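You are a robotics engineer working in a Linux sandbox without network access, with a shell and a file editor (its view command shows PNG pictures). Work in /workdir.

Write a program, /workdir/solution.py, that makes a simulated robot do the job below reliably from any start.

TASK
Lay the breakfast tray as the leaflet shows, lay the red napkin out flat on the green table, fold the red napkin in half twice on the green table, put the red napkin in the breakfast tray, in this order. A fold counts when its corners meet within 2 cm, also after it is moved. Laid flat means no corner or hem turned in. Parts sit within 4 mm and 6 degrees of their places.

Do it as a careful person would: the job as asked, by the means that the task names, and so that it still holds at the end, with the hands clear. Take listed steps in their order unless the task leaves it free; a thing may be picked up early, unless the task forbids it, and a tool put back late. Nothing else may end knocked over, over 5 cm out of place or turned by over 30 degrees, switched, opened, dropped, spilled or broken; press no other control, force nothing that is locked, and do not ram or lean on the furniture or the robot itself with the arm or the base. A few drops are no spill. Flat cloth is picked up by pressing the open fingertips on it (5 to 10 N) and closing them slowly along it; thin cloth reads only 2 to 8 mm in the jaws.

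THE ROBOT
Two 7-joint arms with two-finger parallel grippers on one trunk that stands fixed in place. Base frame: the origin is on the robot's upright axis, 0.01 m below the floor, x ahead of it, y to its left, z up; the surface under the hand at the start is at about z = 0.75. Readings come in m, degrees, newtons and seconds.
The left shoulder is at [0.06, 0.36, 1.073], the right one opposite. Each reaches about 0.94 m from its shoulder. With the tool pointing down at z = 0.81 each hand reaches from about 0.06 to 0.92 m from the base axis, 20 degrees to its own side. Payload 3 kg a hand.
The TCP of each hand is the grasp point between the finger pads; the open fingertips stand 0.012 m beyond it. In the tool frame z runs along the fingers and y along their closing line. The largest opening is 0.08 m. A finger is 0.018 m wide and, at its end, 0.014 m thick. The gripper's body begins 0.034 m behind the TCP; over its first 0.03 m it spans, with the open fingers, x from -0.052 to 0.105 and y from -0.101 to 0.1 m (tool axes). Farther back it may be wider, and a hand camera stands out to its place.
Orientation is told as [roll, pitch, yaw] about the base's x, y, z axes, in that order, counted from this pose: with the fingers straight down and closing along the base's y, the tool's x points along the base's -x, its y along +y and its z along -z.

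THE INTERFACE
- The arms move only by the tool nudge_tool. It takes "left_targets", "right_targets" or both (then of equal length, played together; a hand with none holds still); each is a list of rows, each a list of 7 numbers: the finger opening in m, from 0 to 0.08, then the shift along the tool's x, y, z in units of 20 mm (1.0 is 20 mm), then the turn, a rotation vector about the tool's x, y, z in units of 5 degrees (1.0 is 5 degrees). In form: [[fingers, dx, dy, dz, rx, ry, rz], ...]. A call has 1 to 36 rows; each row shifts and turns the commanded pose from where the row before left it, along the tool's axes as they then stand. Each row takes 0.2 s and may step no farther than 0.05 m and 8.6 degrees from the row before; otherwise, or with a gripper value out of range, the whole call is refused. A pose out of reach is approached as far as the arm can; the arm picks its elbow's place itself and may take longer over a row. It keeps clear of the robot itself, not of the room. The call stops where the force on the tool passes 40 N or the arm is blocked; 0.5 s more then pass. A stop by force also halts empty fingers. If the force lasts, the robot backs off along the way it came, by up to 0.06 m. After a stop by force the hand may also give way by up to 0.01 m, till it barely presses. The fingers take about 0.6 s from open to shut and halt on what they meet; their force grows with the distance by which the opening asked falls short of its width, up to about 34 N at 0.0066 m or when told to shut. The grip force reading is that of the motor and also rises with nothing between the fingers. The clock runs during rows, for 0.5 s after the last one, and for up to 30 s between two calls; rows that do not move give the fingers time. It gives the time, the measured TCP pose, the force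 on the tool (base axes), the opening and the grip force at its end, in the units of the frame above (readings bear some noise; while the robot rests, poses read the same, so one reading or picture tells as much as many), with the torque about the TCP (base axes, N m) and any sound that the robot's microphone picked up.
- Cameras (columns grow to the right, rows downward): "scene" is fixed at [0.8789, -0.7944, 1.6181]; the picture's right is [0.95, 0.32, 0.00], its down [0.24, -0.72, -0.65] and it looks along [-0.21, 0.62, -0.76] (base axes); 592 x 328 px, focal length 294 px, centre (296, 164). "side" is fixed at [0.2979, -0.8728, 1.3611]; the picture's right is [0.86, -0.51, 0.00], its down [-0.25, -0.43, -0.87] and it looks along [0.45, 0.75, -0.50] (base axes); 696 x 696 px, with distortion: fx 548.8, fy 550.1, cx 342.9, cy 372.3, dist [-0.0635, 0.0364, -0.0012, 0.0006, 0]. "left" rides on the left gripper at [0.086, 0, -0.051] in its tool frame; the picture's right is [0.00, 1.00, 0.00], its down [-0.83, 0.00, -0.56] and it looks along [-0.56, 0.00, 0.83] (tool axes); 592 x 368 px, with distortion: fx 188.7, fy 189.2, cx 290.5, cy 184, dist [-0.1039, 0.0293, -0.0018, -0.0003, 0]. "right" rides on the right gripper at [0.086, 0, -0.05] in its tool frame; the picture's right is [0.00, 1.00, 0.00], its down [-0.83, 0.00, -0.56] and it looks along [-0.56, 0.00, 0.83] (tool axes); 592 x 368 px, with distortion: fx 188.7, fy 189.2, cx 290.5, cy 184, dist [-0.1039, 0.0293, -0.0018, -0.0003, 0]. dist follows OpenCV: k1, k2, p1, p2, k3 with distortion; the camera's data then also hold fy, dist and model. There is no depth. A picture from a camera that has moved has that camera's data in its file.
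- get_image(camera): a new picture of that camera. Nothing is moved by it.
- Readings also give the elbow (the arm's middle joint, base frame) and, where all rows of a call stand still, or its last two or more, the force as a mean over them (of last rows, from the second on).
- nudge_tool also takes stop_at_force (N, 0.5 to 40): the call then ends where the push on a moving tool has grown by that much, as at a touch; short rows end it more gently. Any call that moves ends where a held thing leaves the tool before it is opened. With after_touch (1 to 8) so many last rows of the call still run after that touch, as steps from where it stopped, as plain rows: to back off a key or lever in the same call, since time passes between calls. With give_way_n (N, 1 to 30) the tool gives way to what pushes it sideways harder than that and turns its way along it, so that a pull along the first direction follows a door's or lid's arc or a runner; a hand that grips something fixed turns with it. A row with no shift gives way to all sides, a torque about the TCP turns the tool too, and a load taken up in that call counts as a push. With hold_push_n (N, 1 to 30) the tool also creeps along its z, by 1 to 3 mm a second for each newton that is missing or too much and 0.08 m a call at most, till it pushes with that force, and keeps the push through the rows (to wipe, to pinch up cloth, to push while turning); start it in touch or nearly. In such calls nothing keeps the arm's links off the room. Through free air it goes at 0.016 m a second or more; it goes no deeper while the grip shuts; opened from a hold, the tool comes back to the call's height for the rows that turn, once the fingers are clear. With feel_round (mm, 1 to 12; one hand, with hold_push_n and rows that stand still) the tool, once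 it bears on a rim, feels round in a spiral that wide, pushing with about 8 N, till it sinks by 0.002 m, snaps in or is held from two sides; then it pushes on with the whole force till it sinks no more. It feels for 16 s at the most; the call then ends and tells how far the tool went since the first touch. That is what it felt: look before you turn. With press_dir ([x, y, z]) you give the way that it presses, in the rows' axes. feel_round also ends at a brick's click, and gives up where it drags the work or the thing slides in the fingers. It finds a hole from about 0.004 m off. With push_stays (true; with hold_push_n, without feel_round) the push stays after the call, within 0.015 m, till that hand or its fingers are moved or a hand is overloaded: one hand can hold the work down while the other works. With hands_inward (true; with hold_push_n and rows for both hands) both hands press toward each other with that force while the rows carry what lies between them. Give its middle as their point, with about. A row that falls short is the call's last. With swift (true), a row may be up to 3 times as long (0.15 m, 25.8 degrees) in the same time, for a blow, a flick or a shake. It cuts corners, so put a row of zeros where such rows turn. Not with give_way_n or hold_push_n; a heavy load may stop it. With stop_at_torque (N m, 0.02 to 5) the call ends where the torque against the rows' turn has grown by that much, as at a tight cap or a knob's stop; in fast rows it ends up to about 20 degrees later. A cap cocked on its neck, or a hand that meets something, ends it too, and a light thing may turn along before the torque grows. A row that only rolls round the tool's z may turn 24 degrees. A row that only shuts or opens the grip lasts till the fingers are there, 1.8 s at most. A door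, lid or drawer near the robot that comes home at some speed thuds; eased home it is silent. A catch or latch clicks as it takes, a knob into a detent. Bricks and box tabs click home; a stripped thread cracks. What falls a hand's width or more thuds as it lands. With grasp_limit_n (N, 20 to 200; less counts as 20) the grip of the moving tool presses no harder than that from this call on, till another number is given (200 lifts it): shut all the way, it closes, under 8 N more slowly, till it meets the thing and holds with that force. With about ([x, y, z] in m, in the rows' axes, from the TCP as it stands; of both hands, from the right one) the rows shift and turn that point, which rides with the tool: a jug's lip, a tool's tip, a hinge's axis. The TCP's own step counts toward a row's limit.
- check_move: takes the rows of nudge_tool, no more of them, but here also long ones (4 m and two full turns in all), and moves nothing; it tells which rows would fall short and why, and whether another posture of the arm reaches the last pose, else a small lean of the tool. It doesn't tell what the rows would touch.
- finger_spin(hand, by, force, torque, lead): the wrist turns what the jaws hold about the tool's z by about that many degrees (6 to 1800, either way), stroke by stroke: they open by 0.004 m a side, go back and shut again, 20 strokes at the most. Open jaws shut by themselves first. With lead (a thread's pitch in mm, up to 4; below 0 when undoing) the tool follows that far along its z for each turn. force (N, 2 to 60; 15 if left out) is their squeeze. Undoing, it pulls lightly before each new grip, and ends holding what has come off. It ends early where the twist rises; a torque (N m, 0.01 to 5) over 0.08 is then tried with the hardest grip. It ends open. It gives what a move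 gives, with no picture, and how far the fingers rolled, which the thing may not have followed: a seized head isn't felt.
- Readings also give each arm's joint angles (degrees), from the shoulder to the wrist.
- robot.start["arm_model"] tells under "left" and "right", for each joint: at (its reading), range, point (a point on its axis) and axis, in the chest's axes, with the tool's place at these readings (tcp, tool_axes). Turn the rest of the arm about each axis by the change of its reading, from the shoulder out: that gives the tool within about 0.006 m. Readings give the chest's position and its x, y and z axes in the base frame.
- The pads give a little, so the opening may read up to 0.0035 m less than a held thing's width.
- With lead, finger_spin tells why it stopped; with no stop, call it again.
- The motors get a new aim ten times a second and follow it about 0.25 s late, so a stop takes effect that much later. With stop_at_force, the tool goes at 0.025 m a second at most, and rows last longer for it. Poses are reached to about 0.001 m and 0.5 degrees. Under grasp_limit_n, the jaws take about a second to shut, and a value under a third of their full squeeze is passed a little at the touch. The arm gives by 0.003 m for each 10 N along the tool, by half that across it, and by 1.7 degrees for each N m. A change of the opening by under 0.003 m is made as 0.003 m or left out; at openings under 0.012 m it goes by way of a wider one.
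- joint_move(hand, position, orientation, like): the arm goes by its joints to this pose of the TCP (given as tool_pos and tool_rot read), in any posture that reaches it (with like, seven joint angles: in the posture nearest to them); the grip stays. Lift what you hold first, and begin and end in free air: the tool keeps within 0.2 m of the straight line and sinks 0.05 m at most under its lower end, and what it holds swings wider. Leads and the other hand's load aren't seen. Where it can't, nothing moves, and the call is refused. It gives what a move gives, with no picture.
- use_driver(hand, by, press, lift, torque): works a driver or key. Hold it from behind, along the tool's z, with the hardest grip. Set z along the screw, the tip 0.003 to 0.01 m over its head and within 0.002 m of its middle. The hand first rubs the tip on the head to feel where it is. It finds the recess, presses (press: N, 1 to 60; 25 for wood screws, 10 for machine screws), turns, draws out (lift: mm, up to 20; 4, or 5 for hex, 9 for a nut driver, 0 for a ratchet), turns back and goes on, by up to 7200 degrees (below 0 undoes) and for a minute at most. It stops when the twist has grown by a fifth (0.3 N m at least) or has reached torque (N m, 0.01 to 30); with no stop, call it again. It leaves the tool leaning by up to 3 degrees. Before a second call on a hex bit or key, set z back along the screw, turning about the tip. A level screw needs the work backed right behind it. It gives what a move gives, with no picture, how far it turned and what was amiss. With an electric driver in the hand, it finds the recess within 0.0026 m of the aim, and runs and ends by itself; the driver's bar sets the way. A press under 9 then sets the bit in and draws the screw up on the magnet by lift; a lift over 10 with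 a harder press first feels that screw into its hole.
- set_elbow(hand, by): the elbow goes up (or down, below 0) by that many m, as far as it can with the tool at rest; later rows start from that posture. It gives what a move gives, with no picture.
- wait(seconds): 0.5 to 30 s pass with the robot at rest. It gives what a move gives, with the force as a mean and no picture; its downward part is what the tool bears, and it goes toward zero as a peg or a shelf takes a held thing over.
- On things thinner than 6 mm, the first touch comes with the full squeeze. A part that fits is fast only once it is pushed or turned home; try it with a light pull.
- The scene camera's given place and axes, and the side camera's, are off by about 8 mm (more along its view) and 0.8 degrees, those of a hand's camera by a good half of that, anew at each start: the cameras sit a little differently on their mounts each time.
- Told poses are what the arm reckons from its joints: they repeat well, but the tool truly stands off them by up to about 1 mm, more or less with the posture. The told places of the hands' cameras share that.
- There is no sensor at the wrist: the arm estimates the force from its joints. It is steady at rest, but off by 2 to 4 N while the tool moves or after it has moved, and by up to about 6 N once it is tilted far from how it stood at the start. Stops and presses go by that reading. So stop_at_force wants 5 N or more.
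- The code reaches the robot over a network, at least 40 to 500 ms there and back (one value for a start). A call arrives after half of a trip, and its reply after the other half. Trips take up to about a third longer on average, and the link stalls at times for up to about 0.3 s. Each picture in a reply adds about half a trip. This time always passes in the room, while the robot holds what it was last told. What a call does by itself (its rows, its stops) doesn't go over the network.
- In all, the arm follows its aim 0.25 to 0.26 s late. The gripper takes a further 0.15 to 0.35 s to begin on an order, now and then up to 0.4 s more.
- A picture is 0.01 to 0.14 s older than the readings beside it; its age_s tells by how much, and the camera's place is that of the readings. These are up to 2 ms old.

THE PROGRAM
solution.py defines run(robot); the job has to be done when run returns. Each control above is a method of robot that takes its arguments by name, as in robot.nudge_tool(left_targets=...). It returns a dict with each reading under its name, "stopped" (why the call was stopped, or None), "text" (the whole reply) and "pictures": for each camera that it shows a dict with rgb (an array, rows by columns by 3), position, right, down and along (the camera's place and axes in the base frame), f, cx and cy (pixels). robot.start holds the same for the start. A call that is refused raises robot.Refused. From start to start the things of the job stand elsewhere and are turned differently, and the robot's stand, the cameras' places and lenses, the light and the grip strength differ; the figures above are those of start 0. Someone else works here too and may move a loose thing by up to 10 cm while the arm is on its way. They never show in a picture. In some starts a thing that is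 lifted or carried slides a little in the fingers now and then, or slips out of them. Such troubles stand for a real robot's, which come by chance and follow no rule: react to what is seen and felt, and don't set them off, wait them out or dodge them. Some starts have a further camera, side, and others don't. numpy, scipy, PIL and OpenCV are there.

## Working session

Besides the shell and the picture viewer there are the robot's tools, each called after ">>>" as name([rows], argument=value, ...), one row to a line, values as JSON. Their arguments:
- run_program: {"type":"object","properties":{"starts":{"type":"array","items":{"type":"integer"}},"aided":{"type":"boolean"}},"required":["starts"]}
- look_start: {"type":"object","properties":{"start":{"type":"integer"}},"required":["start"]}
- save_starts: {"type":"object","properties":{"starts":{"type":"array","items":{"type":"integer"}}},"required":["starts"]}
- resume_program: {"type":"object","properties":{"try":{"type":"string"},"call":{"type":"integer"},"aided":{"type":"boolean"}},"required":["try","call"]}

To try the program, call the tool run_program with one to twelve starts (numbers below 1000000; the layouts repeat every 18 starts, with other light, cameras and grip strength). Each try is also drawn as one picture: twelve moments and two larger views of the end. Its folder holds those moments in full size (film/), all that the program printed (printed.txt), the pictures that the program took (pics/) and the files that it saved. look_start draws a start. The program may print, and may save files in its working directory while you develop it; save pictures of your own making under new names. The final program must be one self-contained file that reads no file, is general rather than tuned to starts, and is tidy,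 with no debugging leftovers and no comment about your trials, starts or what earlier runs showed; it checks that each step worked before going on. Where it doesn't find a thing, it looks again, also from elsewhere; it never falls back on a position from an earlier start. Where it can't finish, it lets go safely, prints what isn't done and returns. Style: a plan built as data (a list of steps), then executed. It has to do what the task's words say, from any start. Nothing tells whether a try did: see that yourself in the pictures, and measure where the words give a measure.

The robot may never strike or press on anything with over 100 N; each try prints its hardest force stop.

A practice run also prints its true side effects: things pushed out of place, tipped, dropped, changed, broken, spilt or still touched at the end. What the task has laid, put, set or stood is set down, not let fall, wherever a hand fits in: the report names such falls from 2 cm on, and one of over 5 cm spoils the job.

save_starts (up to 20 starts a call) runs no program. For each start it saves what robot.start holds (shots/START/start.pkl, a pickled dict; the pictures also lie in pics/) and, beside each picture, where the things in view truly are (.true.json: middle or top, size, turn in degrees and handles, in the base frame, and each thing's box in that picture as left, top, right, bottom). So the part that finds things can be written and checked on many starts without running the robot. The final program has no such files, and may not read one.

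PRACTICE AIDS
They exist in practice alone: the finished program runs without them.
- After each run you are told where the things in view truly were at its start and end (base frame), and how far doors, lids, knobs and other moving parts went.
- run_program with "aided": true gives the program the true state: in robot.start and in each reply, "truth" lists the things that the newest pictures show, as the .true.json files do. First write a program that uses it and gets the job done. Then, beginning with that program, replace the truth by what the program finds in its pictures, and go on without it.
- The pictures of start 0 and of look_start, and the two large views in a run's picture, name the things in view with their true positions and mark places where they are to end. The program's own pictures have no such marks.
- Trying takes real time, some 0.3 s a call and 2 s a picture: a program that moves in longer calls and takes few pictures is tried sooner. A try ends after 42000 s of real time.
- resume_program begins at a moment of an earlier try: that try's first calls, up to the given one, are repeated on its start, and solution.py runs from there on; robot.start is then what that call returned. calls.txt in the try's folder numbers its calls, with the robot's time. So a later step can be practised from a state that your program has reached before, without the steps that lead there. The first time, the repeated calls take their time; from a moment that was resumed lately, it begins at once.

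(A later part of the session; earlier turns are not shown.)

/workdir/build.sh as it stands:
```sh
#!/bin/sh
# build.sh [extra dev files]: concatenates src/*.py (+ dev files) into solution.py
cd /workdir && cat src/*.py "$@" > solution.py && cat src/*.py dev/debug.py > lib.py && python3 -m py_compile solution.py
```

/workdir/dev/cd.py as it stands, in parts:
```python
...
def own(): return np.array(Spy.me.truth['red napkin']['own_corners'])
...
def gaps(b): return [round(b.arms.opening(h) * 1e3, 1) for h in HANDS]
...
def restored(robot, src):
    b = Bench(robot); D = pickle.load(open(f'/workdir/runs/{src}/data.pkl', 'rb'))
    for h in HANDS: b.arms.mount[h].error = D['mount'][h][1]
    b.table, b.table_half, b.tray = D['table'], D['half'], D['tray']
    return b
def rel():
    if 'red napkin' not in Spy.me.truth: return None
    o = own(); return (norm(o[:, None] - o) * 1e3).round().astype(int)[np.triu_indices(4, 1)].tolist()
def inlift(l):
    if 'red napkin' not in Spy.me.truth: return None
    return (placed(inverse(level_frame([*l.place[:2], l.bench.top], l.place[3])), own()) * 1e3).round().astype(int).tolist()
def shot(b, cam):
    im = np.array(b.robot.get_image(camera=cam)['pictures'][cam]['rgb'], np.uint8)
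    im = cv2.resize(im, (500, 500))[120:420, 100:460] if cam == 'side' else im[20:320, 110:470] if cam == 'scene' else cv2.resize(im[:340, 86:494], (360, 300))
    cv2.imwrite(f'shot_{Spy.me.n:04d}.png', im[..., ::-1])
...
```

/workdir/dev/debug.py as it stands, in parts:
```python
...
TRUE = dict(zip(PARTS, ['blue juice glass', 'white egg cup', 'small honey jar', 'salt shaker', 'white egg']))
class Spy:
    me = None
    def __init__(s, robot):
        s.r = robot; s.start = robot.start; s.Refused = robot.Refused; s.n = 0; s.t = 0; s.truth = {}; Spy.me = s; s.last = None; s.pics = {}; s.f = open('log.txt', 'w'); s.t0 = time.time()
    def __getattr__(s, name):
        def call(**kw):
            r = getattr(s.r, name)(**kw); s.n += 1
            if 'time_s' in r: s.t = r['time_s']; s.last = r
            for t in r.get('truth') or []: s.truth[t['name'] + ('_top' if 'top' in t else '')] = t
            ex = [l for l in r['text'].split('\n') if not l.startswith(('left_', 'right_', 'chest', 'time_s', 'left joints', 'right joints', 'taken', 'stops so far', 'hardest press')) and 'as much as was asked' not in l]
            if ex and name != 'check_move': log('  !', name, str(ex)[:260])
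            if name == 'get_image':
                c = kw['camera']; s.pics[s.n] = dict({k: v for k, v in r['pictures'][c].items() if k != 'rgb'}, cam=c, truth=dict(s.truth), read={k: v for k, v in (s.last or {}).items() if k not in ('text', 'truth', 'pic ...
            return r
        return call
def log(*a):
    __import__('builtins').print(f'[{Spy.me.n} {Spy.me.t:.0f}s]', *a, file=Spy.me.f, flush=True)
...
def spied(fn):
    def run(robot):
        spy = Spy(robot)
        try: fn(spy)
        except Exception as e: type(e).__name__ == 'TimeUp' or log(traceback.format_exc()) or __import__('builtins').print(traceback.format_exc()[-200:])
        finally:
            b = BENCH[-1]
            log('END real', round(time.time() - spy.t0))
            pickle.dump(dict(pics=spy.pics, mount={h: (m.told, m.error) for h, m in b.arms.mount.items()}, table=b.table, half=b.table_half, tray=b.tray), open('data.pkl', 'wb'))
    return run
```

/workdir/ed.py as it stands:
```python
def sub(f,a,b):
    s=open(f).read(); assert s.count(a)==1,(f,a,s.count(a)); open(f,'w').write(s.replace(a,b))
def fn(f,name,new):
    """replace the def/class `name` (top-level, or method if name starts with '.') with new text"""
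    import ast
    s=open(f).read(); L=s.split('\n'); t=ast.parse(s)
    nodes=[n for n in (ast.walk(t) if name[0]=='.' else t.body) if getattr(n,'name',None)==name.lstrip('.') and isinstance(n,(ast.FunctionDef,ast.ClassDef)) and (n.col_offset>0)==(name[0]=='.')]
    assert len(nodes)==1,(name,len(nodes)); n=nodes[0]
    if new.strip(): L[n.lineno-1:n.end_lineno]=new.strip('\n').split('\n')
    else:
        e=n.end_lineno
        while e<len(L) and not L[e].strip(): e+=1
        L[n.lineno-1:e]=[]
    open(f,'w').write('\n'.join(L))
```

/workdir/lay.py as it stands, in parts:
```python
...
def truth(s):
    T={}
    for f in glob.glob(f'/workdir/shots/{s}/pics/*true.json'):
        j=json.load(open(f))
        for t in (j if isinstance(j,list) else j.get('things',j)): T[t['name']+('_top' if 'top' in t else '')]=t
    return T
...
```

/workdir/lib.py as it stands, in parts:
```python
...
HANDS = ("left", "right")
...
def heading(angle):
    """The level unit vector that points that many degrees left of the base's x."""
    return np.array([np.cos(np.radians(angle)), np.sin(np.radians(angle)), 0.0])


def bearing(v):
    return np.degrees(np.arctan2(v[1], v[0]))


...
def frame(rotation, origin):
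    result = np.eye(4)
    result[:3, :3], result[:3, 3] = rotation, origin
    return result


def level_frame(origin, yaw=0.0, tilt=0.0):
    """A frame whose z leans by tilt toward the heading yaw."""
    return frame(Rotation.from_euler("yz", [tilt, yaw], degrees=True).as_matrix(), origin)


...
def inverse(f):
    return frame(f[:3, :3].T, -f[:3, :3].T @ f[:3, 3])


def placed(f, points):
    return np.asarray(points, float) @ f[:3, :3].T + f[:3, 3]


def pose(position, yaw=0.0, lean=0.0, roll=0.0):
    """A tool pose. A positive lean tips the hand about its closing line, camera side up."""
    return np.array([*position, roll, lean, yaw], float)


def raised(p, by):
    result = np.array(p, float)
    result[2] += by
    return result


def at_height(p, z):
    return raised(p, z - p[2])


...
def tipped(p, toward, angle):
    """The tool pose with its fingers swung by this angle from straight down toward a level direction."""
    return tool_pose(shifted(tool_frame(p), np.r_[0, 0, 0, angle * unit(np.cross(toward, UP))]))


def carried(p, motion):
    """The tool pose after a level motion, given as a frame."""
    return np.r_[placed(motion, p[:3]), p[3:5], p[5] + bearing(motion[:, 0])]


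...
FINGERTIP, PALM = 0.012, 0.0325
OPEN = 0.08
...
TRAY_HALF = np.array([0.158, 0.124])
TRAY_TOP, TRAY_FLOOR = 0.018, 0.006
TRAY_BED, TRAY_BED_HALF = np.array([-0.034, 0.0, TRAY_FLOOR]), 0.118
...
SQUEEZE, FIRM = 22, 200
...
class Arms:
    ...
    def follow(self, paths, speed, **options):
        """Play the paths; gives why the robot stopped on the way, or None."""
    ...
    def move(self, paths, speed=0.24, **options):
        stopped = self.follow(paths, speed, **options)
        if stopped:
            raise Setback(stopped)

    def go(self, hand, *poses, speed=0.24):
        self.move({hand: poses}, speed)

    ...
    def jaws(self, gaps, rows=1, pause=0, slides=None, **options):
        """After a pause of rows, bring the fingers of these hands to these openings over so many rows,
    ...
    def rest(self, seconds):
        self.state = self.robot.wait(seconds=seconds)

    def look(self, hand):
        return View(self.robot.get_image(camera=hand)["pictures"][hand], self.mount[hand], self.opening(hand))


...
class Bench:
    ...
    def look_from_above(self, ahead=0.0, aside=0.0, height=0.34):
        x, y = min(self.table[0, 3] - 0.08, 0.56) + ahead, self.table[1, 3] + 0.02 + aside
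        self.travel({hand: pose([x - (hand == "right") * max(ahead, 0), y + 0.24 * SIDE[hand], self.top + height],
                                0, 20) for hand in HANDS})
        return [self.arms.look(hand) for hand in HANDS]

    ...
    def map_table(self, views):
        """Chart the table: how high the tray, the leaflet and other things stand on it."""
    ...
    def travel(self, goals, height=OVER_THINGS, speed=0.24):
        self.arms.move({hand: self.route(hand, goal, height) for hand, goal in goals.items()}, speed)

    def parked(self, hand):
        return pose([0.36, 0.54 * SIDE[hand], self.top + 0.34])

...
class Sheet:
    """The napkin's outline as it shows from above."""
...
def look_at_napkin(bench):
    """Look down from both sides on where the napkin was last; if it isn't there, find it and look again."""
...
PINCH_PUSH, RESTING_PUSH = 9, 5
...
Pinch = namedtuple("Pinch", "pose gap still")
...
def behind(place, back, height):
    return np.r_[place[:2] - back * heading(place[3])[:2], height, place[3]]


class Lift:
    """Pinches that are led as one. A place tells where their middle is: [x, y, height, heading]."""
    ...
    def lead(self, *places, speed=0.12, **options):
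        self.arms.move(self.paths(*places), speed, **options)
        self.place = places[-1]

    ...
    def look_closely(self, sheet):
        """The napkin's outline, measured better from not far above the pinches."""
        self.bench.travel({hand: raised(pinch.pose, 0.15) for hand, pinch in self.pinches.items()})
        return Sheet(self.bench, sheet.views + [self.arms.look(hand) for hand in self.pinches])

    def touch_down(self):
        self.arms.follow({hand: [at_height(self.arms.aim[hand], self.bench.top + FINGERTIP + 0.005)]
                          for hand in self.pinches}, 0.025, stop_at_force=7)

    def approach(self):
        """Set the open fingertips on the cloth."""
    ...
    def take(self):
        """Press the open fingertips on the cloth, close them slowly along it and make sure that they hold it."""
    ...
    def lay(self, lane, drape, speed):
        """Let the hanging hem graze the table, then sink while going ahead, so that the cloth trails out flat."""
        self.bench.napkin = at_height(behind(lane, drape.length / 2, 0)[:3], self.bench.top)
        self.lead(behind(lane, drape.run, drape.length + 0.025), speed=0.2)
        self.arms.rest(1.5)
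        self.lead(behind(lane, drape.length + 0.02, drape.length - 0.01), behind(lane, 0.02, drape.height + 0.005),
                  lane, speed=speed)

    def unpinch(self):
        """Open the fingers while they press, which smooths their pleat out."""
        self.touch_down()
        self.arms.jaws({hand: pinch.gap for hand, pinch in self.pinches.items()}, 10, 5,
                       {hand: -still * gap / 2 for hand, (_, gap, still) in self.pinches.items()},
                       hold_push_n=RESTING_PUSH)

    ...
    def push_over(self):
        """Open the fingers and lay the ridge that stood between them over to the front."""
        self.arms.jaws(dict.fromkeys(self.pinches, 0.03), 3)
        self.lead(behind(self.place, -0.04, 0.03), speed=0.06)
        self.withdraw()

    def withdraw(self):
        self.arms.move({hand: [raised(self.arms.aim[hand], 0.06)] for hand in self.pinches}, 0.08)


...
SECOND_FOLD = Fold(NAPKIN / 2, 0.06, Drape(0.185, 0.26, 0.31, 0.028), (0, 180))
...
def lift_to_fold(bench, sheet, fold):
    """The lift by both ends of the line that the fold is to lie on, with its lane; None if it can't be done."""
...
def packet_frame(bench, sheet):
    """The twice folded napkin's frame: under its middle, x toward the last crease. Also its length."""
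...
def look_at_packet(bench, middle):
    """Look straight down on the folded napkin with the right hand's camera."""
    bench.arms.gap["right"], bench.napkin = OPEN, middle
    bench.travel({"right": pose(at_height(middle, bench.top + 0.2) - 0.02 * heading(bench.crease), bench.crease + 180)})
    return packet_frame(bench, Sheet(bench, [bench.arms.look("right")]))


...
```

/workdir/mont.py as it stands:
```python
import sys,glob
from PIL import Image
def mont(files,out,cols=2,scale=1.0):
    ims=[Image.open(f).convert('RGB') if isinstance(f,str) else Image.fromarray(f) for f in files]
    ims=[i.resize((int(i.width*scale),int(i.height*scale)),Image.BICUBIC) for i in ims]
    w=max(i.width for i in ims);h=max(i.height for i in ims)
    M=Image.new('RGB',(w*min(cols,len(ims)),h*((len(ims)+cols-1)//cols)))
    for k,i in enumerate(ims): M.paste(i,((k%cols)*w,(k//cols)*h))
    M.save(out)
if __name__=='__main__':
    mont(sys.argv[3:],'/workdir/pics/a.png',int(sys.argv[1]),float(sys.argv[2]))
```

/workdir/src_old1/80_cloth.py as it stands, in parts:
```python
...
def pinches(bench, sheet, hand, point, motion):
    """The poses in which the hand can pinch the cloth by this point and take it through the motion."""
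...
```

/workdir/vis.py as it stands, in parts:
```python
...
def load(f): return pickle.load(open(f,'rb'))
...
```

```bash
cd /workdir && python3 - <<'E'
from ed import *
sub('dev/debug.py',"if 'time_s' in r: s.t = r['time_s']; s.last = r","if 'time_s' in r: s.t = r['time_s']; s.last = r; JOINTS.append((s.n, {k: r[k] for k in r if k.endswith(('angles', 'elbow', 'tool_pos', 'tool_rot', '_force', 'gap'))}))")
sub('dev/debug.py',"class Spy:","JOINTS = []\nclass Spy:")
sub('dev/debug.py',"dict(pics=spy.pics,","dict(joints=JOINTS, pics=spy.pics,")
E
cat > dev/e7.py <<'E'
import json
def variant():
    q = json.load(open('/workdir/dev/queue.json')); json.dump(q[1:], open('/workdir/dev/queue.json', 'w')); log('VARIANT', q[0]); return q[0]
def inframe(f): return (placed(inverse(f), own()) * 1e3).round().astype(int).tolist()
def squeeze(b, pinches, push, rows=12, to=0.0):
    b.arms.jaws(dict.fromkeys(pinches, to), rows, 7, {h: p.still * p.gap / 2 for h, p in pinches.items()}, hold_push_n=push, grasp_limit_n=FIRM)
def transport(b, P):
    arms = b.arms
    bed = b.tray @ level_frame([TRAY_BED[0], 0, 0], -90)
    packet, length = packet_frame(b, look_at_napkin(b))
    waiting = bed @ level_frame([-TRAY_HALF[1] - 0.04 - length / 2, 0, 0])
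    slide = Lift(b, {"right": Pinch(pose(placed(packet, [0.03, 0, FINGERTIP]), b.crease + 180), OPEN, 0)}, b.crease)
    slide.approach()
    arms.jaws({"right": OPEN}, 6, slides={"right": 0}, hold_push_n=RESTING_PUSH)
    turned = frame(waiting[:3, :3], 0.7 * packet[:3, 3] + 0.3 * waiting[:3, 3])
    arms.move({"right": [carried(arms.aim["right"], f @ inverse(packet)) for f in (turned, waiting)]}, 0.04, hold_push_n=RESTING_PUSH)
    slide.withdraw()
    b.crease = bearing(bed[:, 0])
    packet, length = look_at_packet(b, waiting[:3, 3]); log('T0', inframe(packet))
    g = P.get('tg', .07); nose = length / 2 + .004 - g / 2
    lift = Lift(b, {"right": Pinch(pose(placed(packet, [nose, P.get('ty', 0), FINGERTIP]), b.crease + 90), g, 1)}, b.crease)
    lift.approach(); squeeze(b, lift.pinches, P.get('tp', 8)); shot(b, 'right'); log('T1', inframe(packet), gaps(b))
    end = np.r_[placed(bed, [nose - g / 2 + P.get('te', 0), P.get('ty', 0), 0])[:2], TRAY_FLOOR + 0.024, b.crease]
    lift.lead(behind(lift.place, 0, 0.05), behind(end, 0.12, 0.05), speed=.05); shot(b, 'side')
    lift.lead(behind(end, 0.06, 0.04), end, speed=0.05); log('T2', inframe(bed), rel(), gaps(b))
    if P.get('rel', 'un') == 'un': lift.unpinch(); lift.withdraw()
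    else: lift.push_over()
    shot(b, 'side'); log('T3', inframe(bed), rel())
    look_at_packet(b, bed[:3, 3]); shot(b, 'right')
def run(robot):
    P = variant()
    b = restored(robot, '034_start7'); b.map_table(b.look_from_above()); b.crease = -43; arms = b.arms
    b.napkin = np.array(Spy.me.truth['red napkin']['centre'])
    fold = SECOND_FOLD._replace(gap=P.get('gap', .06)); globals()['HEM_INSET'] = P.get('inset', .018)
    sheet = look_at_napkin(b); lift, lane = lift_to_fold(b, sheet, fold); lift, lane = lift_to_fold(b, lift.look_closely(sheet), fold)
    log('F0', inlift(lift)); push = P.get('push', 9)
    if 'first' in P:
        arms.gap.update(right=fold.gap, left=P['first'])
        b.travel({h: raised(p.pose, 0.04) for h, p in lift.pinches.items()})
        for h in ('right', 'left'):
            one = Lift(b, {h: lift.pinches[h]}, 0); one.touch_down(); squeeze(b, one.pinches, push)
            if h == 'right': arms.go(h, raised(arms.aim[h], P.get('up', .008)), speed=.03); shot(b, 'left'); log('F1a', inlift(lift))
    else:
        lift.approach(); squeeze(b, lift.pinches, push, P.get('rows', 12))
    log('F1', inlift(lift), gaps(b))
    lift.lead(behind(lift.place, 0, 0.21)); arms.rest(1); log('F2', inlift(lift))
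    lift.lay(lane, fold.drape, 0.08); lift.push_over(); b.crease = lane[3]; log('F3', rel())
    if 'tg' in P: transport(b, P)
run = spied(run)
E
cat > ex.sh <<'E'
#!/bin/sh
for r in "$@"; do grep -hE "VARIANT|\] [FT][0-9]|Error|Setback|passed its|leant" runs/${r}_*/log.txt | sed 's/^\[[0-9]* [0-9]*s\] //; s/,//g' | cut -c1-150; done
E
chmod +x ex.sh; echo '[{"push":20,"tg":0.07},{"first":0.05,"tg":0.06,"rel":"po"},{"gap":0.04,"push":15,"tg":0.05}]' > dev/queue.json; ./build.sh dev/debug.py dev/cd.py dev/e7.py; sed -n 338,342p runs/034_start7/calls.txt | cut -c1-100
```

```text
338 663.6 s get_image
339 665.5 s nudge_tool
340 665.6 s get_image
341 665.8 s get_image
342 666.8 s check_move
```

>>> resume_program(try="034_start7", call=341, aided=true)

```text
start 7: the program ran to its end; ended at 781 s after 53 calls; force stops 1, the hardest at 40 N; side effects: none; picture: runs/035_start7/film.png
truly, at the start (base frame, m): blue juice glass middle [0.682, 0.247, 0.79], turned -34.0 degrees; white egg cup middle [0.599, 0.129, 0.775], turned 44.0 degrees; small honey jar middle [0.743, 0.006, 0.772], turned -94.0 degrees; salt shaker middle [0.455, 0.145, 0.781], turned -88.0 degrees; white egg middle [0.517, 0.248, 0.768], turned 46.0 degrees; red napkin middle [0.606, -0.141, 0.769], its own corners [[0.62, -0.041, 0.756], [0.515, -0.115, 0.753], [0.532, -0.257, 0.749], [0.705, -0.144, 0.749]], 31% lying open; green table top [0.658, -0.129, 0.749], turned -88.0 degrees; breakfast tray top [0.488, -0.461, 0.755], turned -88.0 degrees; egg rest middle [0.391, 0.27, 0.756], turned -88.0 degrees; breakfast tray middle [0.522, -0.46, 0.758], turned -88.0 degrees
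truly, at the end (base frame, m): blue juice glass middle [0.638, -0.375, 0.796], turned -35.0 degrees; white egg cup middle [0.641, -0.434, 0.781], turned -61.0 degrees; small honey jar middle [0.644, -0.491, 0.778], turned -49.0 degrees; salt shaker middle [0.646, -0.544, 0.787], turned -43.0 degrees; white egg middle [0.641, -0.435, 0.819], turned -148.0 degrees; red napkin middle [0.489, -0.432, 0.759], its own corners [[0.592, -0.374, 0.757], [0.573, -0.341, 0.767], [0.572, -0.338, 0.77], [0.563, -0.347, 0.769]], 26% lying open; green table top [0.658, -0.129, 0.749], turned -88.0 degrees; breakfast tray top [0.488, -0.462, 0.755], turned -88.0 degrees; breakfast tray middle [0.522, -0.46, 0.758], turned -88.0 degrees; breakfast tray leaflet middle [0.874, -0.341, 0.881], turned -84.0 degrees; egg rest middle [0.391, 0.27, 0.756], turned -88.0 degrees
```

```bash
cd /workdir && ./ex.sh 035; python3 mont.py 4 0.9 runs/035_*/shot_*; cat dev/queue.json
```

```text
VARIANT {'push': 20 'tg': 0.07}
F0 [[-178 92 5] [183 89 1] [188 88 0] [-186 86 0]]
F1 [[-128 104 4] [161 89 1] [165 88 0] [-161 84 9]] [6.3 4.6]
F2 [[-15 112 47] [11 88 22] [8 90 17] [-19 84 20]]
F3 [24 28 36 11 20 11]
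T0 [[-74 106 1] [-81 83 0] [-92 85 1] [-99 81 8]]
T1 [[-79 108 2] [-89 86 0] [-100 87 1] [-106 84 7]] [80.0 2.8]
T2 [[-82 108 7] [-117 90 15] [-119 89 19] [-110 80 20]] [40 43 41 5 14 13] [80.0 2.8]
T3 [[-83 108 8] [-117 90 18] [-120 89 21] [-111 80 20]] [39 43 41 4 12 13]
[{"first": 0.05, "tg": 0.06, "rel": "po"}, {"gap": 0.04, "push": 15, "tg": 0.05}]
```

View /workdir/pics/a.png

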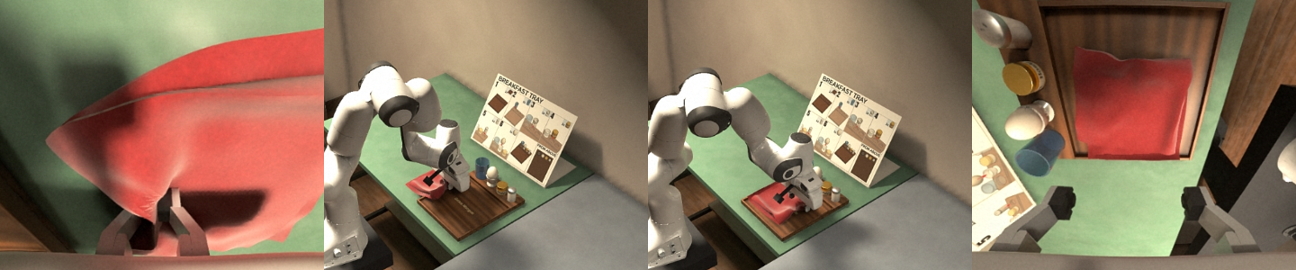

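>>> resume_program(try="034_start7", call=341, aided=true)

```text
start 7: the program ran to its end; ended at 788 s after 56 calls; force stops 0; side effects: none; picture: runs/036_start7/film.png
truly, at the start (base frame, m): blue juice glass middle [0.682, 0.247, 0.79], turned -34.0 degrees; white egg cup middle [0.599, 0.129, 0.775], turned 44.0 degrees; small honey jar middle [0.743, 0.006, 0.772], turned -94.0 degrees; salt shaker middle [0.455, 0.145, 0.781], turned -88.0 degrees; white egg middle [0.517, 0.248, 0.768], turned 46.0 degrees; red napkin middle [0.606, -0.141, 0.769], its own corners [[0.62, -0.041, 0.756], [0.515, -0.115, 0.753], [0.532, -0.257, 0.749], [0.705, -0.144, 0.749]], 31% lying open; green table top [0.658, -0.129, 0.749], turned -88.0 degrees; breakfast tray top [0.488, -0.461, 0.755], turned -88.0 degrees; egg rest middle [0.391, 0.27, 0.756], turned -88.0 degrees; breakfast tray middle [0.522, -0.46, 0.758], turned -88.0 degrees
truly, at the end (base frame, m): blue juice glass middle [0.638, -0.375, 0.796], turned -35.0 degrees; white egg cup middle [0.641, -0.434, 0.781], turned -61.0 degrees; small honey jar middle [0.644, -0.491, 0.778], turned -49.0 degrees; salt shaker middle [0.646, -0.544, 0.787], turned -43.0 degrees; white egg middle [0.641, -0.434, 0.819], turned -147.0 degrees; red napkin middle [0.491, -0.437, 0.758], its own corners [[0.594, -0.386, 0.759], [0.572, -0.343, 0.755], [0.567, -0.337, 0.77], [0.563, -0.336, 0.773]], 26% lying open; green table top [0.658, -0.129, 0.749], turned -88.0 degrees; breakfast tray top [0.488, -0.462, 0.755], turned -88.0 degrees; breakfast tray middle [0.522, -0.46, 0.758], turned -88.0 degrees; breakfast tray leaflet middle [0.874, -0.341, 0.881], turned -84.0 degrees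; egg rest middle [0.391, 0.27, 0.756], turned -88.0 degrees
```

>>> resume_program(try="034_start7", call=341, aided=true)

```text
start 7: the program ran to its end; ended at 716 s after 29 calls; force stops 0; side effects: none; picture: runs/037_start7/film.png
truly, at the start (base frame, m): blue juice glass middle [0.682, 0.247, 0.79], turned -34.0 degrees; white egg cup middle [0.599, 0.129, 0.775], turned 44.0 degrees; small honey jar middle [0.743, 0.006, 0.772], turned -94.0 degrees; salt shaker middle [0.455, 0.145, 0.781], turned -88.0 degrees; white egg middle [0.517, 0.248, 0.768], turned 46.0 degrees; red napkin middle [0.606, -0.141, 0.769], its own corners [[0.62, -0.041, 0.756], [0.515, -0.115, 0.753], [0.532, -0.257, 0.749], [0.705, -0.144, 0.749]], 31% lying open; green table top [0.658, -0.129, 0.749], turned -88.0 degrees; breakfast tray top [0.488, -0.461, 0.755], turned -88.0 degrees; egg rest middle [0.391, 0.27, 0.756], turned -88.0 degrees; breakfast tray middle [0.522, -0.46, 0.758], turned -88.0 degrees
truly, at the end (base frame, m): blue juice glass middle [0.638, -0.375, 0.796], turned -35.0 degrees; white egg cup middle [0.641, -0.434, 0.781], turned -61.0 degrees; small honey jar middle [0.644, -0.491, 0.778], turned -49.0 degrees; salt shaker middle [0.646, -0.544, 0.787], turned -43.0 degrees; white egg middle [0.641, -0.434, 0.819], turned -148.0 degrees; red napkin middle [0.491, -0.026, 0.759], its own corners [[0.407, 0.081, 0.752], [0.431, 0.073, 0.749], [0.411, 0.018, 0.749], [0.367, 0.003, 0.757]], 29% lying open; green table top [0.658, -0.129, 0.749], turned -88.0 degrees; breakfast tray top [0.488, -0.462, 0.755], turned -88.0 degrees; egg rest middle [0.391, 0.27, 0.756], turned -88.0 degrees; breakfast tray middle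 [0.522, -0.46, 0.758], turned -88.0 degrees
n(*a, **k)
             ~~^^^^^^^^^
  File "solution.py", line 1715, in packet_frame
    raise Undone("the napkin is no longer neatly folded")
<run_path>.Undone: the napkin is no longer neatly folded
```

```bash
cd /workdir && ./ex.sh 036 037
```

```text
VARIANT {'first': 0.05 'tg': 0.06 'rel': 'po'}
F0 [[-178 93 5] [184 88 1] [188 87 0] [-186 87 0]]
F1a [[-174 76 5] [179 72 1] [183 71 0] [-181 69 1]]
F1 [[-158 92 5] [123 91 1] [159 91 0] [-168 86 1]] [2.4 5.3]
F2 [[-23 88 33] [17 84 46] [14 80 22] [-19 79 24]]
F3 [55 8 10 56 61 7]
T0 [[-87 88 8] [-37 73 0] [-91 85 0] [-96 83 3]]
T1 [[-89 88 6] [-43 74 0] [-97 87 0] [-102 85 3]] [80.0 6.3]
T2 [[-75 109 10] [-115 90 6] [-121 85 21] [-121 80 25]] [44 53 57 17 22 6] [80.0 4.2]
T3 [[-71 109 10] [-115 89 6] [-121 84 21] [-122 80 24]] [48 57 60 17 21 5]
VARIANT {'gap': 0.04 'push': 15 'tg': 0.05}
F0 [[-178 93 5] [184 88 1] [188 87 0] [-186 87 0]]
F1 [[-160 91 6] [165 88 1] [170 88 0] [-169 85 1]] [1.8 2.4]
F2 [[-4 85 25] [7 66 24] [40 43 0] [-37 32 0]]
F3 [25 63 88 59 95 47]
```

```bash
cd /workdir
python3 - <<'E'
from ed import *
sub('dev/e7.py',"""    if 'first' in P:""","""    if P.get('solo'):
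        lift = Lift(b, {'right': lift.pinches['right']}, lift.place[3]); lift.take()
    elif 'to' in P:
        lift.approach(); arms.jaws({'left': P['to'], 'right': 0.0}, P.get('rows', 12), 7, {'left': 0, 'right': 0}, hold_push_n=push, grasp_limit_n=P.get('lim', FIRM))
    elif 'first' in P:""")
sub('dev/e7.py',"""    lift.lay(lane, fold.drape, 0.08); lift.push_over(); b.crease = lane[3]; log('F3', rel())
""","""    if 'tip' in P:
        face = lift.place[3]; lift.lead(behind(lift.place, 0, .33)); shot(b, 'side')
        if not P.get('solo'): arms.jaws({'left': .05}, 3); arms.go('left', raised(arms.aim['left'], .05), b.parked('left'))
        p0 = arms.aim['right']; out = heading(face - 90); ref = level_frame(at_height(p0[:3], b.top), face)
        def at(fw, z, tip, yaw=0): return tipped(pose(placed(ref, [fw, .08, z]), p0[5] + yaw), out, tip)
        arms.go('right', at(-.08, .33, P['tip']), speed=.08); arms.rest(2); shot(b, 'side'); shot(b, 'right'); log('F2b', inframe(ref), rel(), gaps(b))
        arms.go('right', at(-.12, .26, P['tip']), at(-.09, .22, P['tip']), at(.08, .08, P['tip'] / 2), at(.2, .028, 0.1), speed=.08); shot(b, 'side'); log('F2c', inframe(ref), rel())
        arms.jaws({'right': .03}, 3); arms.go('right', at(.24, .03, .1), at(.24, .1, .1), speed=.06); log('F3', rel())
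        arms.gap['right'] = OPEN; arms.go('right', at(.1, .2, .1)); shot(b, 'right')
        return
    lift.lay(lane, fold.drape, 0.08); log('F2c', inlift(lift), gaps(b)); lift.push_over(); b.crease = lane[3]; log('F3', rel())
""")
sub('dev/e7.py',"log('F2', inlift(lift))","log('F2', inlift(lift), gaps(b))")
sub('dev/e7.py',"""    g = P.get('tg', .07); nose""","""    if 'ti' in P:
        nose = length / 2 - P['ti']
        lift = Lift(b, {"right": Pinch(pose(placed(packet, [nose, P.get('ty', 0), FINGERTIP]), b.crease + 180), P['tg'], 0)}, b.crease)
        lift.take(); shot(b, 'right'); log('T1', inframe(packet), gaps(b))
        end = np.r_[placed(bed, [nose + 0.005, P.get('ty', 0), 0])[:2], TRAY_FLOOR + 0.024, b.crease]
        lift.lead(behind(lift.place, 0, 0.05), behind(end, 0.15, 0.05), speed=.05); log('T1b', inframe(bed), gaps(b))
        lift.lead(behind(end, 0.09, 0.035), end, speed=0.05); log('T2', inframe(bed), rel(), gaps(b))
        lift.unpinch(); lift.withdraw(); log('T3', inframe(bed), rel()); look_at_packet(b, bed[:3, 3]); shot(b, 'right')
        return
    g = P.get('tg', .07); nose""")
E
echo '[{"solo":1,"tip":45},{"to":0.0,"lim":20,"tip":45},{"to":0.006,"tg":0.05,"ti":0.003}]' > dev/queue.json; ./build.sh dev/debug.py dev/cd.py dev/e7.py
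```

```text
(no output)
```

>>> resume_program(try="034_start7", call=341, aided=true)

```text
start 7: the program ran to its end; ended at 713 s after 28 calls; force stops 0; side effects: red napkin is still touched; picture: runs/038_start7/film.png
truly, at the start (base frame, m): blue juice glass middle [0.682, 0.247, 0.79], turned -34.0 degrees; white egg cup middle [0.599, 0.129, 0.775], turned 44.0 degrees; small honey jar middle [0.743, 0.006, 0.772], turned -94.0 degrees; salt shaker middle [0.455, 0.145, 0.781], turned -88.0 degrees; white egg middle [0.517, 0.248, 0.768], turned 46.0 degrees; red napkin middle [0.606, -0.141, 0.769], its own corners [[0.62, -0.041, 0.756], [0.515, -0.115, 0.753], [0.532, -0.257, 0.749], [0.705, -0.144, 0.749]], 31% lying open; green table top [0.658, -0.129, 0.749], turned -88.0 degrees; breakfast tray top [0.488, -0.461, 0.755], turned -88.0 degrees; egg rest middle [0.391, 0.27, 0.756], turned -88.0 degrees; breakfast tray middle [0.522, -0.46, 0.758], turned -88.0 degrees
truly, at the end (base frame, m): blue juice glass middle [0.638, -0.375, 0.796], turned -35.0 degrees; white egg cup middle [0.641, -0.434, 0.781], turned -61.0 degrees; small honey jar middle [0.644, -0.491, 0.778], turned -49.0 degrees; salt shaker middle [0.646, -0.544, 0.787], turned -43.0 degrees; white egg middle [0.641, -0.434, 0.819], turned -148.0 degrees; red napkin middle [0.628, 0.072, 0.757], its own corners [[0.529, -0.007, 0.751], [0.559, 0.001, 0.749], [0.579, -0.006, 0.749], [0.546, -0.021, 0.751]], 24% lying open; green table top [0.658, -0.129, 0.749], turned -88.0 degrees; breakfast tray top [0.488, -0.462, 0.755], turned -88.0 degrees; egg rest middle [0.391, 0.27, 0.756], turned -88.0 degrees
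.py", line 746, in go
    self.move({hand: poses}, speed)
    ~~~~~~~~~^^^^^^^^^^^^^^^^^^^^^^
  File "solution.py", line 743, in move
    raise Setback(stopped)
<run_path>.Setback: the arm fell short
```

>>> resume_program(try="034_start7", call=341, aided=true)

```text
start 7: the program ran to its end; ended at 719 s after 29 calls; force stops 0; side effects: red napkin is still touched; picture: runs/039_start7/film.png
truly, at the start (base frame, m): blue juice glass middle [0.682, 0.247, 0.79], turned -34.0 degrees; white egg cup middle [0.599, 0.129, 0.775], turned 44.0 degrees; small honey jar middle [0.743, 0.006, 0.772], turned -94.0 degrees; salt shaker middle [0.455, 0.145, 0.781], turned -88.0 degrees; white egg middle [0.517, 0.248, 0.768], turned 46.0 degrees; red napkin middle [0.606, -0.141, 0.769], its own corners [[0.62, -0.041, 0.756], [0.515, -0.115, 0.753], [0.532, -0.257, 0.749], [0.705, -0.144, 0.749]], 31% lying open; green table top [0.658, -0.129, 0.749], turned -88.0 degrees; breakfast tray top [0.488, -0.461, 0.755], turned -88.0 degrees; egg rest middle [0.391, 0.27, 0.756], turned -88.0 degrees; breakfast tray middle [0.522, -0.46, 0.758], turned -88.0 degrees
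truly, at the end (base frame, m): blue juice glass middle [0.638, -0.375, 0.796], turned -35.0 degrees; white egg cup middle [0.641, -0.434, 0.781], turned -61.0 degrees; small honey jar middle [0.644, -0.491, 0.778], turned -49.0 degrees; salt shaker middle [0.646, -0.544, 0.787], turned -43.0 degrees; white egg middle [0.641, -0.434, 0.819], turned -148.0 degrees; red napkin middle [0.625, 0.071, 0.757], its own corners [[0.506, 0.017, 0.754], [0.531, 0.023, 0.752], [0.549, -0.008, 0.749], [0.544, -0.03, 0.762]], 28% lying open; green table top [0.658, -0.129, 0.749], turned -88.0 degrees; breakfast tray top [0.488, -0.462, 0.755], turned -88.0 degrees; egg rest middle [0.391, 0.27, 0.756], turned -88.0 degrees
.py", line 746, in go
    self.move({hand: poses}, speed)
    ~~~~~~~~~^^^^^^^^^^^^^^^^^^^^^^
  File "solution.py", line 743, in move
    raise Setback(stopped)
<run_path>.Setback: the arm fell short
```

>>> resume_program(try="034_start7", call=341, aided=true)

```text
start 7: the program ran to its end; ended at 776 s after 52 calls; force stops 0; side effects: none; picture: runs/040_start7/film.png
truly, at the start (base frame, m): blue juice glass middle [0.682, 0.247, 0.79], turned -34.0 degrees; white egg cup middle [0.599, 0.129, 0.775], turned 44.0 degrees; small honey jar middle [0.743, 0.006, 0.772], turned -94.0 degrees; salt shaker middle [0.455, 0.145, 0.781], turned -88.0 degrees; white egg middle [0.517, 0.248, 0.768], turned 46.0 degrees; red napkin middle [0.606, -0.141, 0.769], its own corners [[0.62, -0.041, 0.756], [0.515, -0.115, 0.753], [0.532, -0.257, 0.749], [0.705, -0.144, 0.749]], 31% lying open; green table top [0.658, -0.129, 0.749], turned -88.0 degrees; breakfast tray top [0.488, -0.461, 0.755], turned -88.0 degrees; egg rest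 middle [0.391, 0.27, 0.756], turned -88.0 degrees; breakfast tray middle [0.522, -0.46, 0.758], turned -88.0 degrees
truly, at the end (base frame, m): blue juice glass middle [0.638, -0.375, 0.796], turned -35.0 degrees; white egg cup middle [0.641, -0.434, 0.781], turned -61.0 degrees; small honey jar middle [0.644, -0.491, 0.778], turned -49.0 degrees; salt shaker middle [0.646, -0.544, 0.787], turned -43.0 degrees; white egg middle [0.641, -0.434, 0.819], turned -148.0 degrees; red napkin middle [0.477, -0.461, 0.758], its own corners [[0.559, -0.386, 0.761], [0.551, -0.368, 0.755], [0.539, -0.348, 0.755], [0.536, -0.348, 0.767]], 27% lying open; green table top [0.658, -0.129, 0.749], turned -88.0 degrees; breakfast tray top [0.488, -0.462, 0.755], turned -88.0 degrees; breakfast tray middle [0.522, -0.46, 0.758], turned -88.0 degrees; breakfast tray leaflet middle [0.874, -0.341, 0.881], turned -84.0 degrees; egg rest middle [0.391, 0.27, 0.756], turned -88.0 degrees
```

```bash
cd /workdir && ./ex.sh 038 039 040 | grep -v ^F0; python3 mont.py 5 0.75 runs/038_*/shot_* runs/039_*/shot_* runs/040_*/shot_*
```

```text
VARIANT {'solo': 1 'tip': 45}
F1 [[-173 147 5] [179 143 1] [183 143 0] [-180 141 1]] [80.0 3.2]
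F2 [[-7 55 0] [37 85 0] [42 81 0] [-7 45 0]] [80.0 3.2]
F2b [[-75 75 91] [-42 71 93] [-46 63 89] [-66 60 92]] [33 31 17 9 26 20] [80.0 3.2]
    raise Setback(stopped)
<run_path>.Setback: the arm fell short
VARIANT {'to': 0.0 'lim': 20 'tip': 45}
F1 [[-155 91 6] [164 87 1] [168 86 0] [-163 84 0]] [5.9 3.5]
F2 [[-16 95 32] [9 87 25] [7 89 22] [-10 84 23]] [4.9 3.2]
F2b [[-119 77 92] [-74 66 90] [-106 51 88] [-115 35 94]] [47 29 42 36 51 19] [50.0 3.2]
    raise Setback(stopped)
<run_path>.Setback: the arm fell short
VARIANT {'to': 0.006 'tg': 0.05 'ti': 0.003}
F1 [[-129 112 4] [163 88 1] [168 88 0] [-163 86 10]] [11.5 4.6]
F2 [[-16 104 48] [11 86 31] [8 82 21] [-17 77 22]] [5.9 4.6]
F2c [[-151 103 5] [-148 91 0] [-169 86 0] [-173 85 7]] [6.3 4.6]
F3 [13 26 28 21 26 8]
T0 [[-78 101 5] [-75 89 0] [-96 83 0] [-99 82 8]]
T1 [[-65 98 8] [-82 88 0] [-101 81 0] [-103 79 12]] [79.8 8.8]
T1b [[-215 83 8] [-236 74 0] [-255 65 0] [-257 63 11]] [79.8 8.8]
T2 [[-76 75 13] [-96 66 6] [-116 54 6] [-116 51 18]] [23 46 47 23 28 12] [79.8 8.8]
T3 [[-73 74 12] [-91 67 6] [-111 56 6] [-112 53 18]] [21 43 45 23 28 12]
```

View /workdir/pics/a.png

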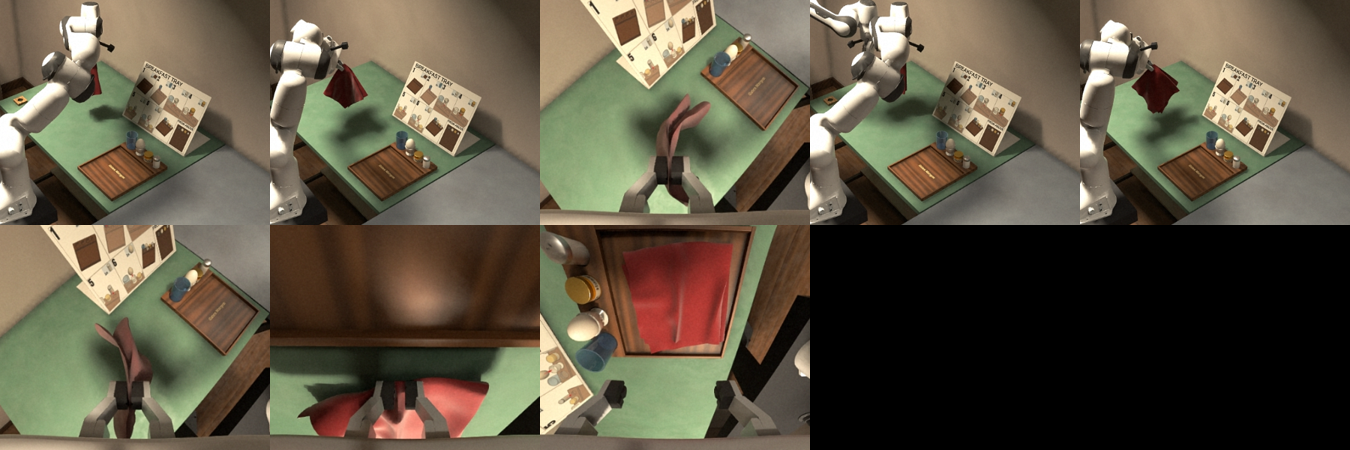

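```bash
cd /workdir
python3 - <<'E'
from ed import *
sub('dev/e7.py',"""    elif 'to' in P:""","""    elif 'two' in P:
        lift.approach(); squeeze(b, lift.pinches, push, 10, P['two']); log('F1a', inlift(lift), gaps(b)); shot(b, 'left'); shot(b, 'right')
        arms.follow({h: [at_height(arms.aim[h], b.top + FINGERTIP + .004)] for h in HANDS}, .02)
        arms.jaws(dict.fromkeys(HANDS, 0.0), 6, grasp_limit_n=20); shot(b, 'left')
    elif 'to' in P:""")
sub('dev/e7.py',"""    if 'tg' in P: transport(b, P)""","""    if 'tg' in P: transport(b, P)
    if 'cg' in P: by_corner(b, P)""")
sub('dev/e7.py',"""def run(robot):""","""def press_drag(b, packet, goals, yaw):
    arms = b.arms
    slide = Lift(b, {"right": Pinch(pose(placed(packet, [0.0, 0, FINGERTIP]), yaw), OPEN, 0)}, 0)
    slide.approach(); arms.jaws({"right": OPEN}, 6, slides={"right": 0}, hold_push_n=RESTING_PUSH)
    arms.move({"right": [carried(arms.aim["right"], f @ inverse(packet)) for f in goals]}, 0.04, hold_push_n=RESTING_PUSH)
    slide.withdraw(); b.crease = bearing(goals[-1][:, 0])
def by_corner(b, P):
    arms = b.arms
    bed = b.tray @ level_frame([TRAY_BED[0], 0, 0], -90)
    packet, length = packet_frame(b, look_at_napkin(b))
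    waiting = bed @ level_frame([-TRAY_HALF[1] - 0.045 - .13, -.01, 0], 45)
    press_drag(b, packet, [waiting], 90)
    packet, length = look_at_packet(b, waiting[:3, 3]); log('T0', inframe(packet), rel()); shot(b, 'right')
    sheet = Sheet(b, [arms.look('right')]); way = b.crease - 45; tip = sheet.edge[(sheet.edge @ heading(way)).argmax()]
    g = P['cg']; site = at_height(tip + (P.get('co', .002) - g / 2) * heading(way), b.top + FINGERTIP)
    lift = Lift(b, {"right": Pinch(pose(site, way + 90), g, 1)}, way)
    lift.approach(); arms.jaws({'right': 0.0}, 12, 7, {'right': g / 2}, hold_push_n=P.get('tp', 5), grasp_limit_n=20); shot(b, 'right'); log('T1', inframe(packet), rel(), gaps(b))
    end = np.r_[placed(bed, [.125 - g, -.01, 0])[:2], TRAY_FLOOR + 0.03, bearing(bed[:, 0])]
    lift.lead(behind(lift.place, 0, 0.045), behind(end, 0.1, 0.045), speed=.05); shot(b, 'side')
    lift.lead(end, speed=0.05); log('T2', inframe(bed), rel(), gaps(b))
    lift.push_over(); shot(b, 'side'); log('T3', inframe(bed), rel())
    packet, length = look_at_packet(b, bed[:3, 3]); shot(b, 'right')
    press_drag(b, packet, [bed], 45); log('T4', inframe(bed), rel())
    packet, length = look_at_packet(b, bed[:3, 3]); shot(b, 'right')
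def run(robot):""")
E
echo '[{"two":0.025,"gap":0.08,"push":5,"cg":0.055}]' > dev/queue.json; ./build.sh dev/debug.py dev/cd.py dev/e7.py
```

```text
(no output)
```

>>> resume_program(try="034_start7", call=341, aided=true)

```text
start 7: the program ran to its end; ended at 792 s after 69 calls; force stops 0; side effects: none; picture: runs/041_start7/film.png
truly, at the start (base frame, m): blue juice glass middle [0.682, 0.247, 0.79], turned -34.0 degrees; white egg cup middle [0.599, 0.129, 0.775], turned 44.0 degrees; small honey jar middle [0.743, 0.006, 0.772], turned -94.0 degrees; salt shaker middle [0.455, 0.145, 0.781], turned -88.0 degrees; white egg middle [0.517, 0.248, 0.768], turned 46.0 degrees; red napkin middle [0.606, -0.141, 0.769], its own corners [[0.62, -0.041, 0.756], [0.515, -0.115, 0.753], [0.532, -0.257, 0.749], [0.705, -0.144, 0.749]], 31% lying open; green table top [0.658, -0.129, 0.749], turned -88.0 degrees; breakfast tray top [0.488, -0.461, 0.755], turned -88.0 degrees; egg rest middle [0.391, 0.27, 0.756], turned -88.0 degrees; breakfast tray middle [0.522, -0.46, 0.758], turned -88.0 degrees
truly, at the end (base frame, m): blue juice glass middle [0.638, -0.375, 0.796], turned -34.0 degrees; white egg cup middle [0.641, -0.435, 0.781], turned -61.0 degrees; small honey jar middle [0.644, -0.491, 0.778], turned -49.0 degrees; salt shaker middle [0.646, -0.544, 0.787], turned -43.0 degrees; white egg middle [0.641, -0.435, 0.819], turned -147.0 degrees; red napkin middle [0.491, -0.457, 0.76], its own corners [[0.568, -0.374, 0.758], [0.569, -0.364, 0.755], [0.566, -0.357, 0.755], [0.513, -0.339, 0.77]], 26% lying open; green table top [0.658, -0.129, 0.749], turned -88.0 degrees; breakfast tray top [0.488, -0.462, 0.755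], turned -88.0 degrees; breakfast tray middle [0.522, -0.46, 0.758], turned -88.0 degrees; breakfast tray leaflet middle [0.874, -0.341, 0.881], turned -84.0 degrees; egg rest middle [0.391, 0.27, 0.756], turned -88.0 degrees
```

```bash
cd /workdir && ./ex.sh 041 | grep -v ^F0; python3 mont.py 5 0.75 runs/041_*/shot_*
```

```text
VARIANT {'two': 0.025 'gap': 0.08 'push': 5 'cg': 0.055}
F1a [[-151 90 7] [155 89 1] [159 89 0] [-163 84 2]] [23.1 23.1]
F1 [[-147 86 6] [139 92 1] [140 96 0] [-165 71 5]] [3.2 3.2]
F2 [[-33 91 57] [12 87 49] [9 93 47] [-5 63 28]] [3.2 3.2]
F2c [[-142 93 6] [-132 91 0] [-140 95 1] [-173 45 9]] [3.2 3.2]
F3 [9 5 58 8 62 60]
T0 [[-83 94 5] [-74 93 0] [-82 96 1] [-114 47 9]] [10 5 57 9 62 59]
T1 [[-84 92 5] [-74 92 0] [-83 95 1] [-115 44 9]] [11 5 57 9 63 61] [80.0 3.5]
T2 [[-131 23 31] [-139 39 25] [-143 33 29] [-133 -26 39]] [19 17 50 8 67 61] [80.0 3.2]
T3 [[-131 23 31] [-139 39 26] [-143 33 30] [-133 -26 39]] [19 16 50 8 67 61]
T4 [[-84 84 9] [-94 85 6] [-101 82 6] [-121 30 21]] [10 17 66 8 63 58]
```

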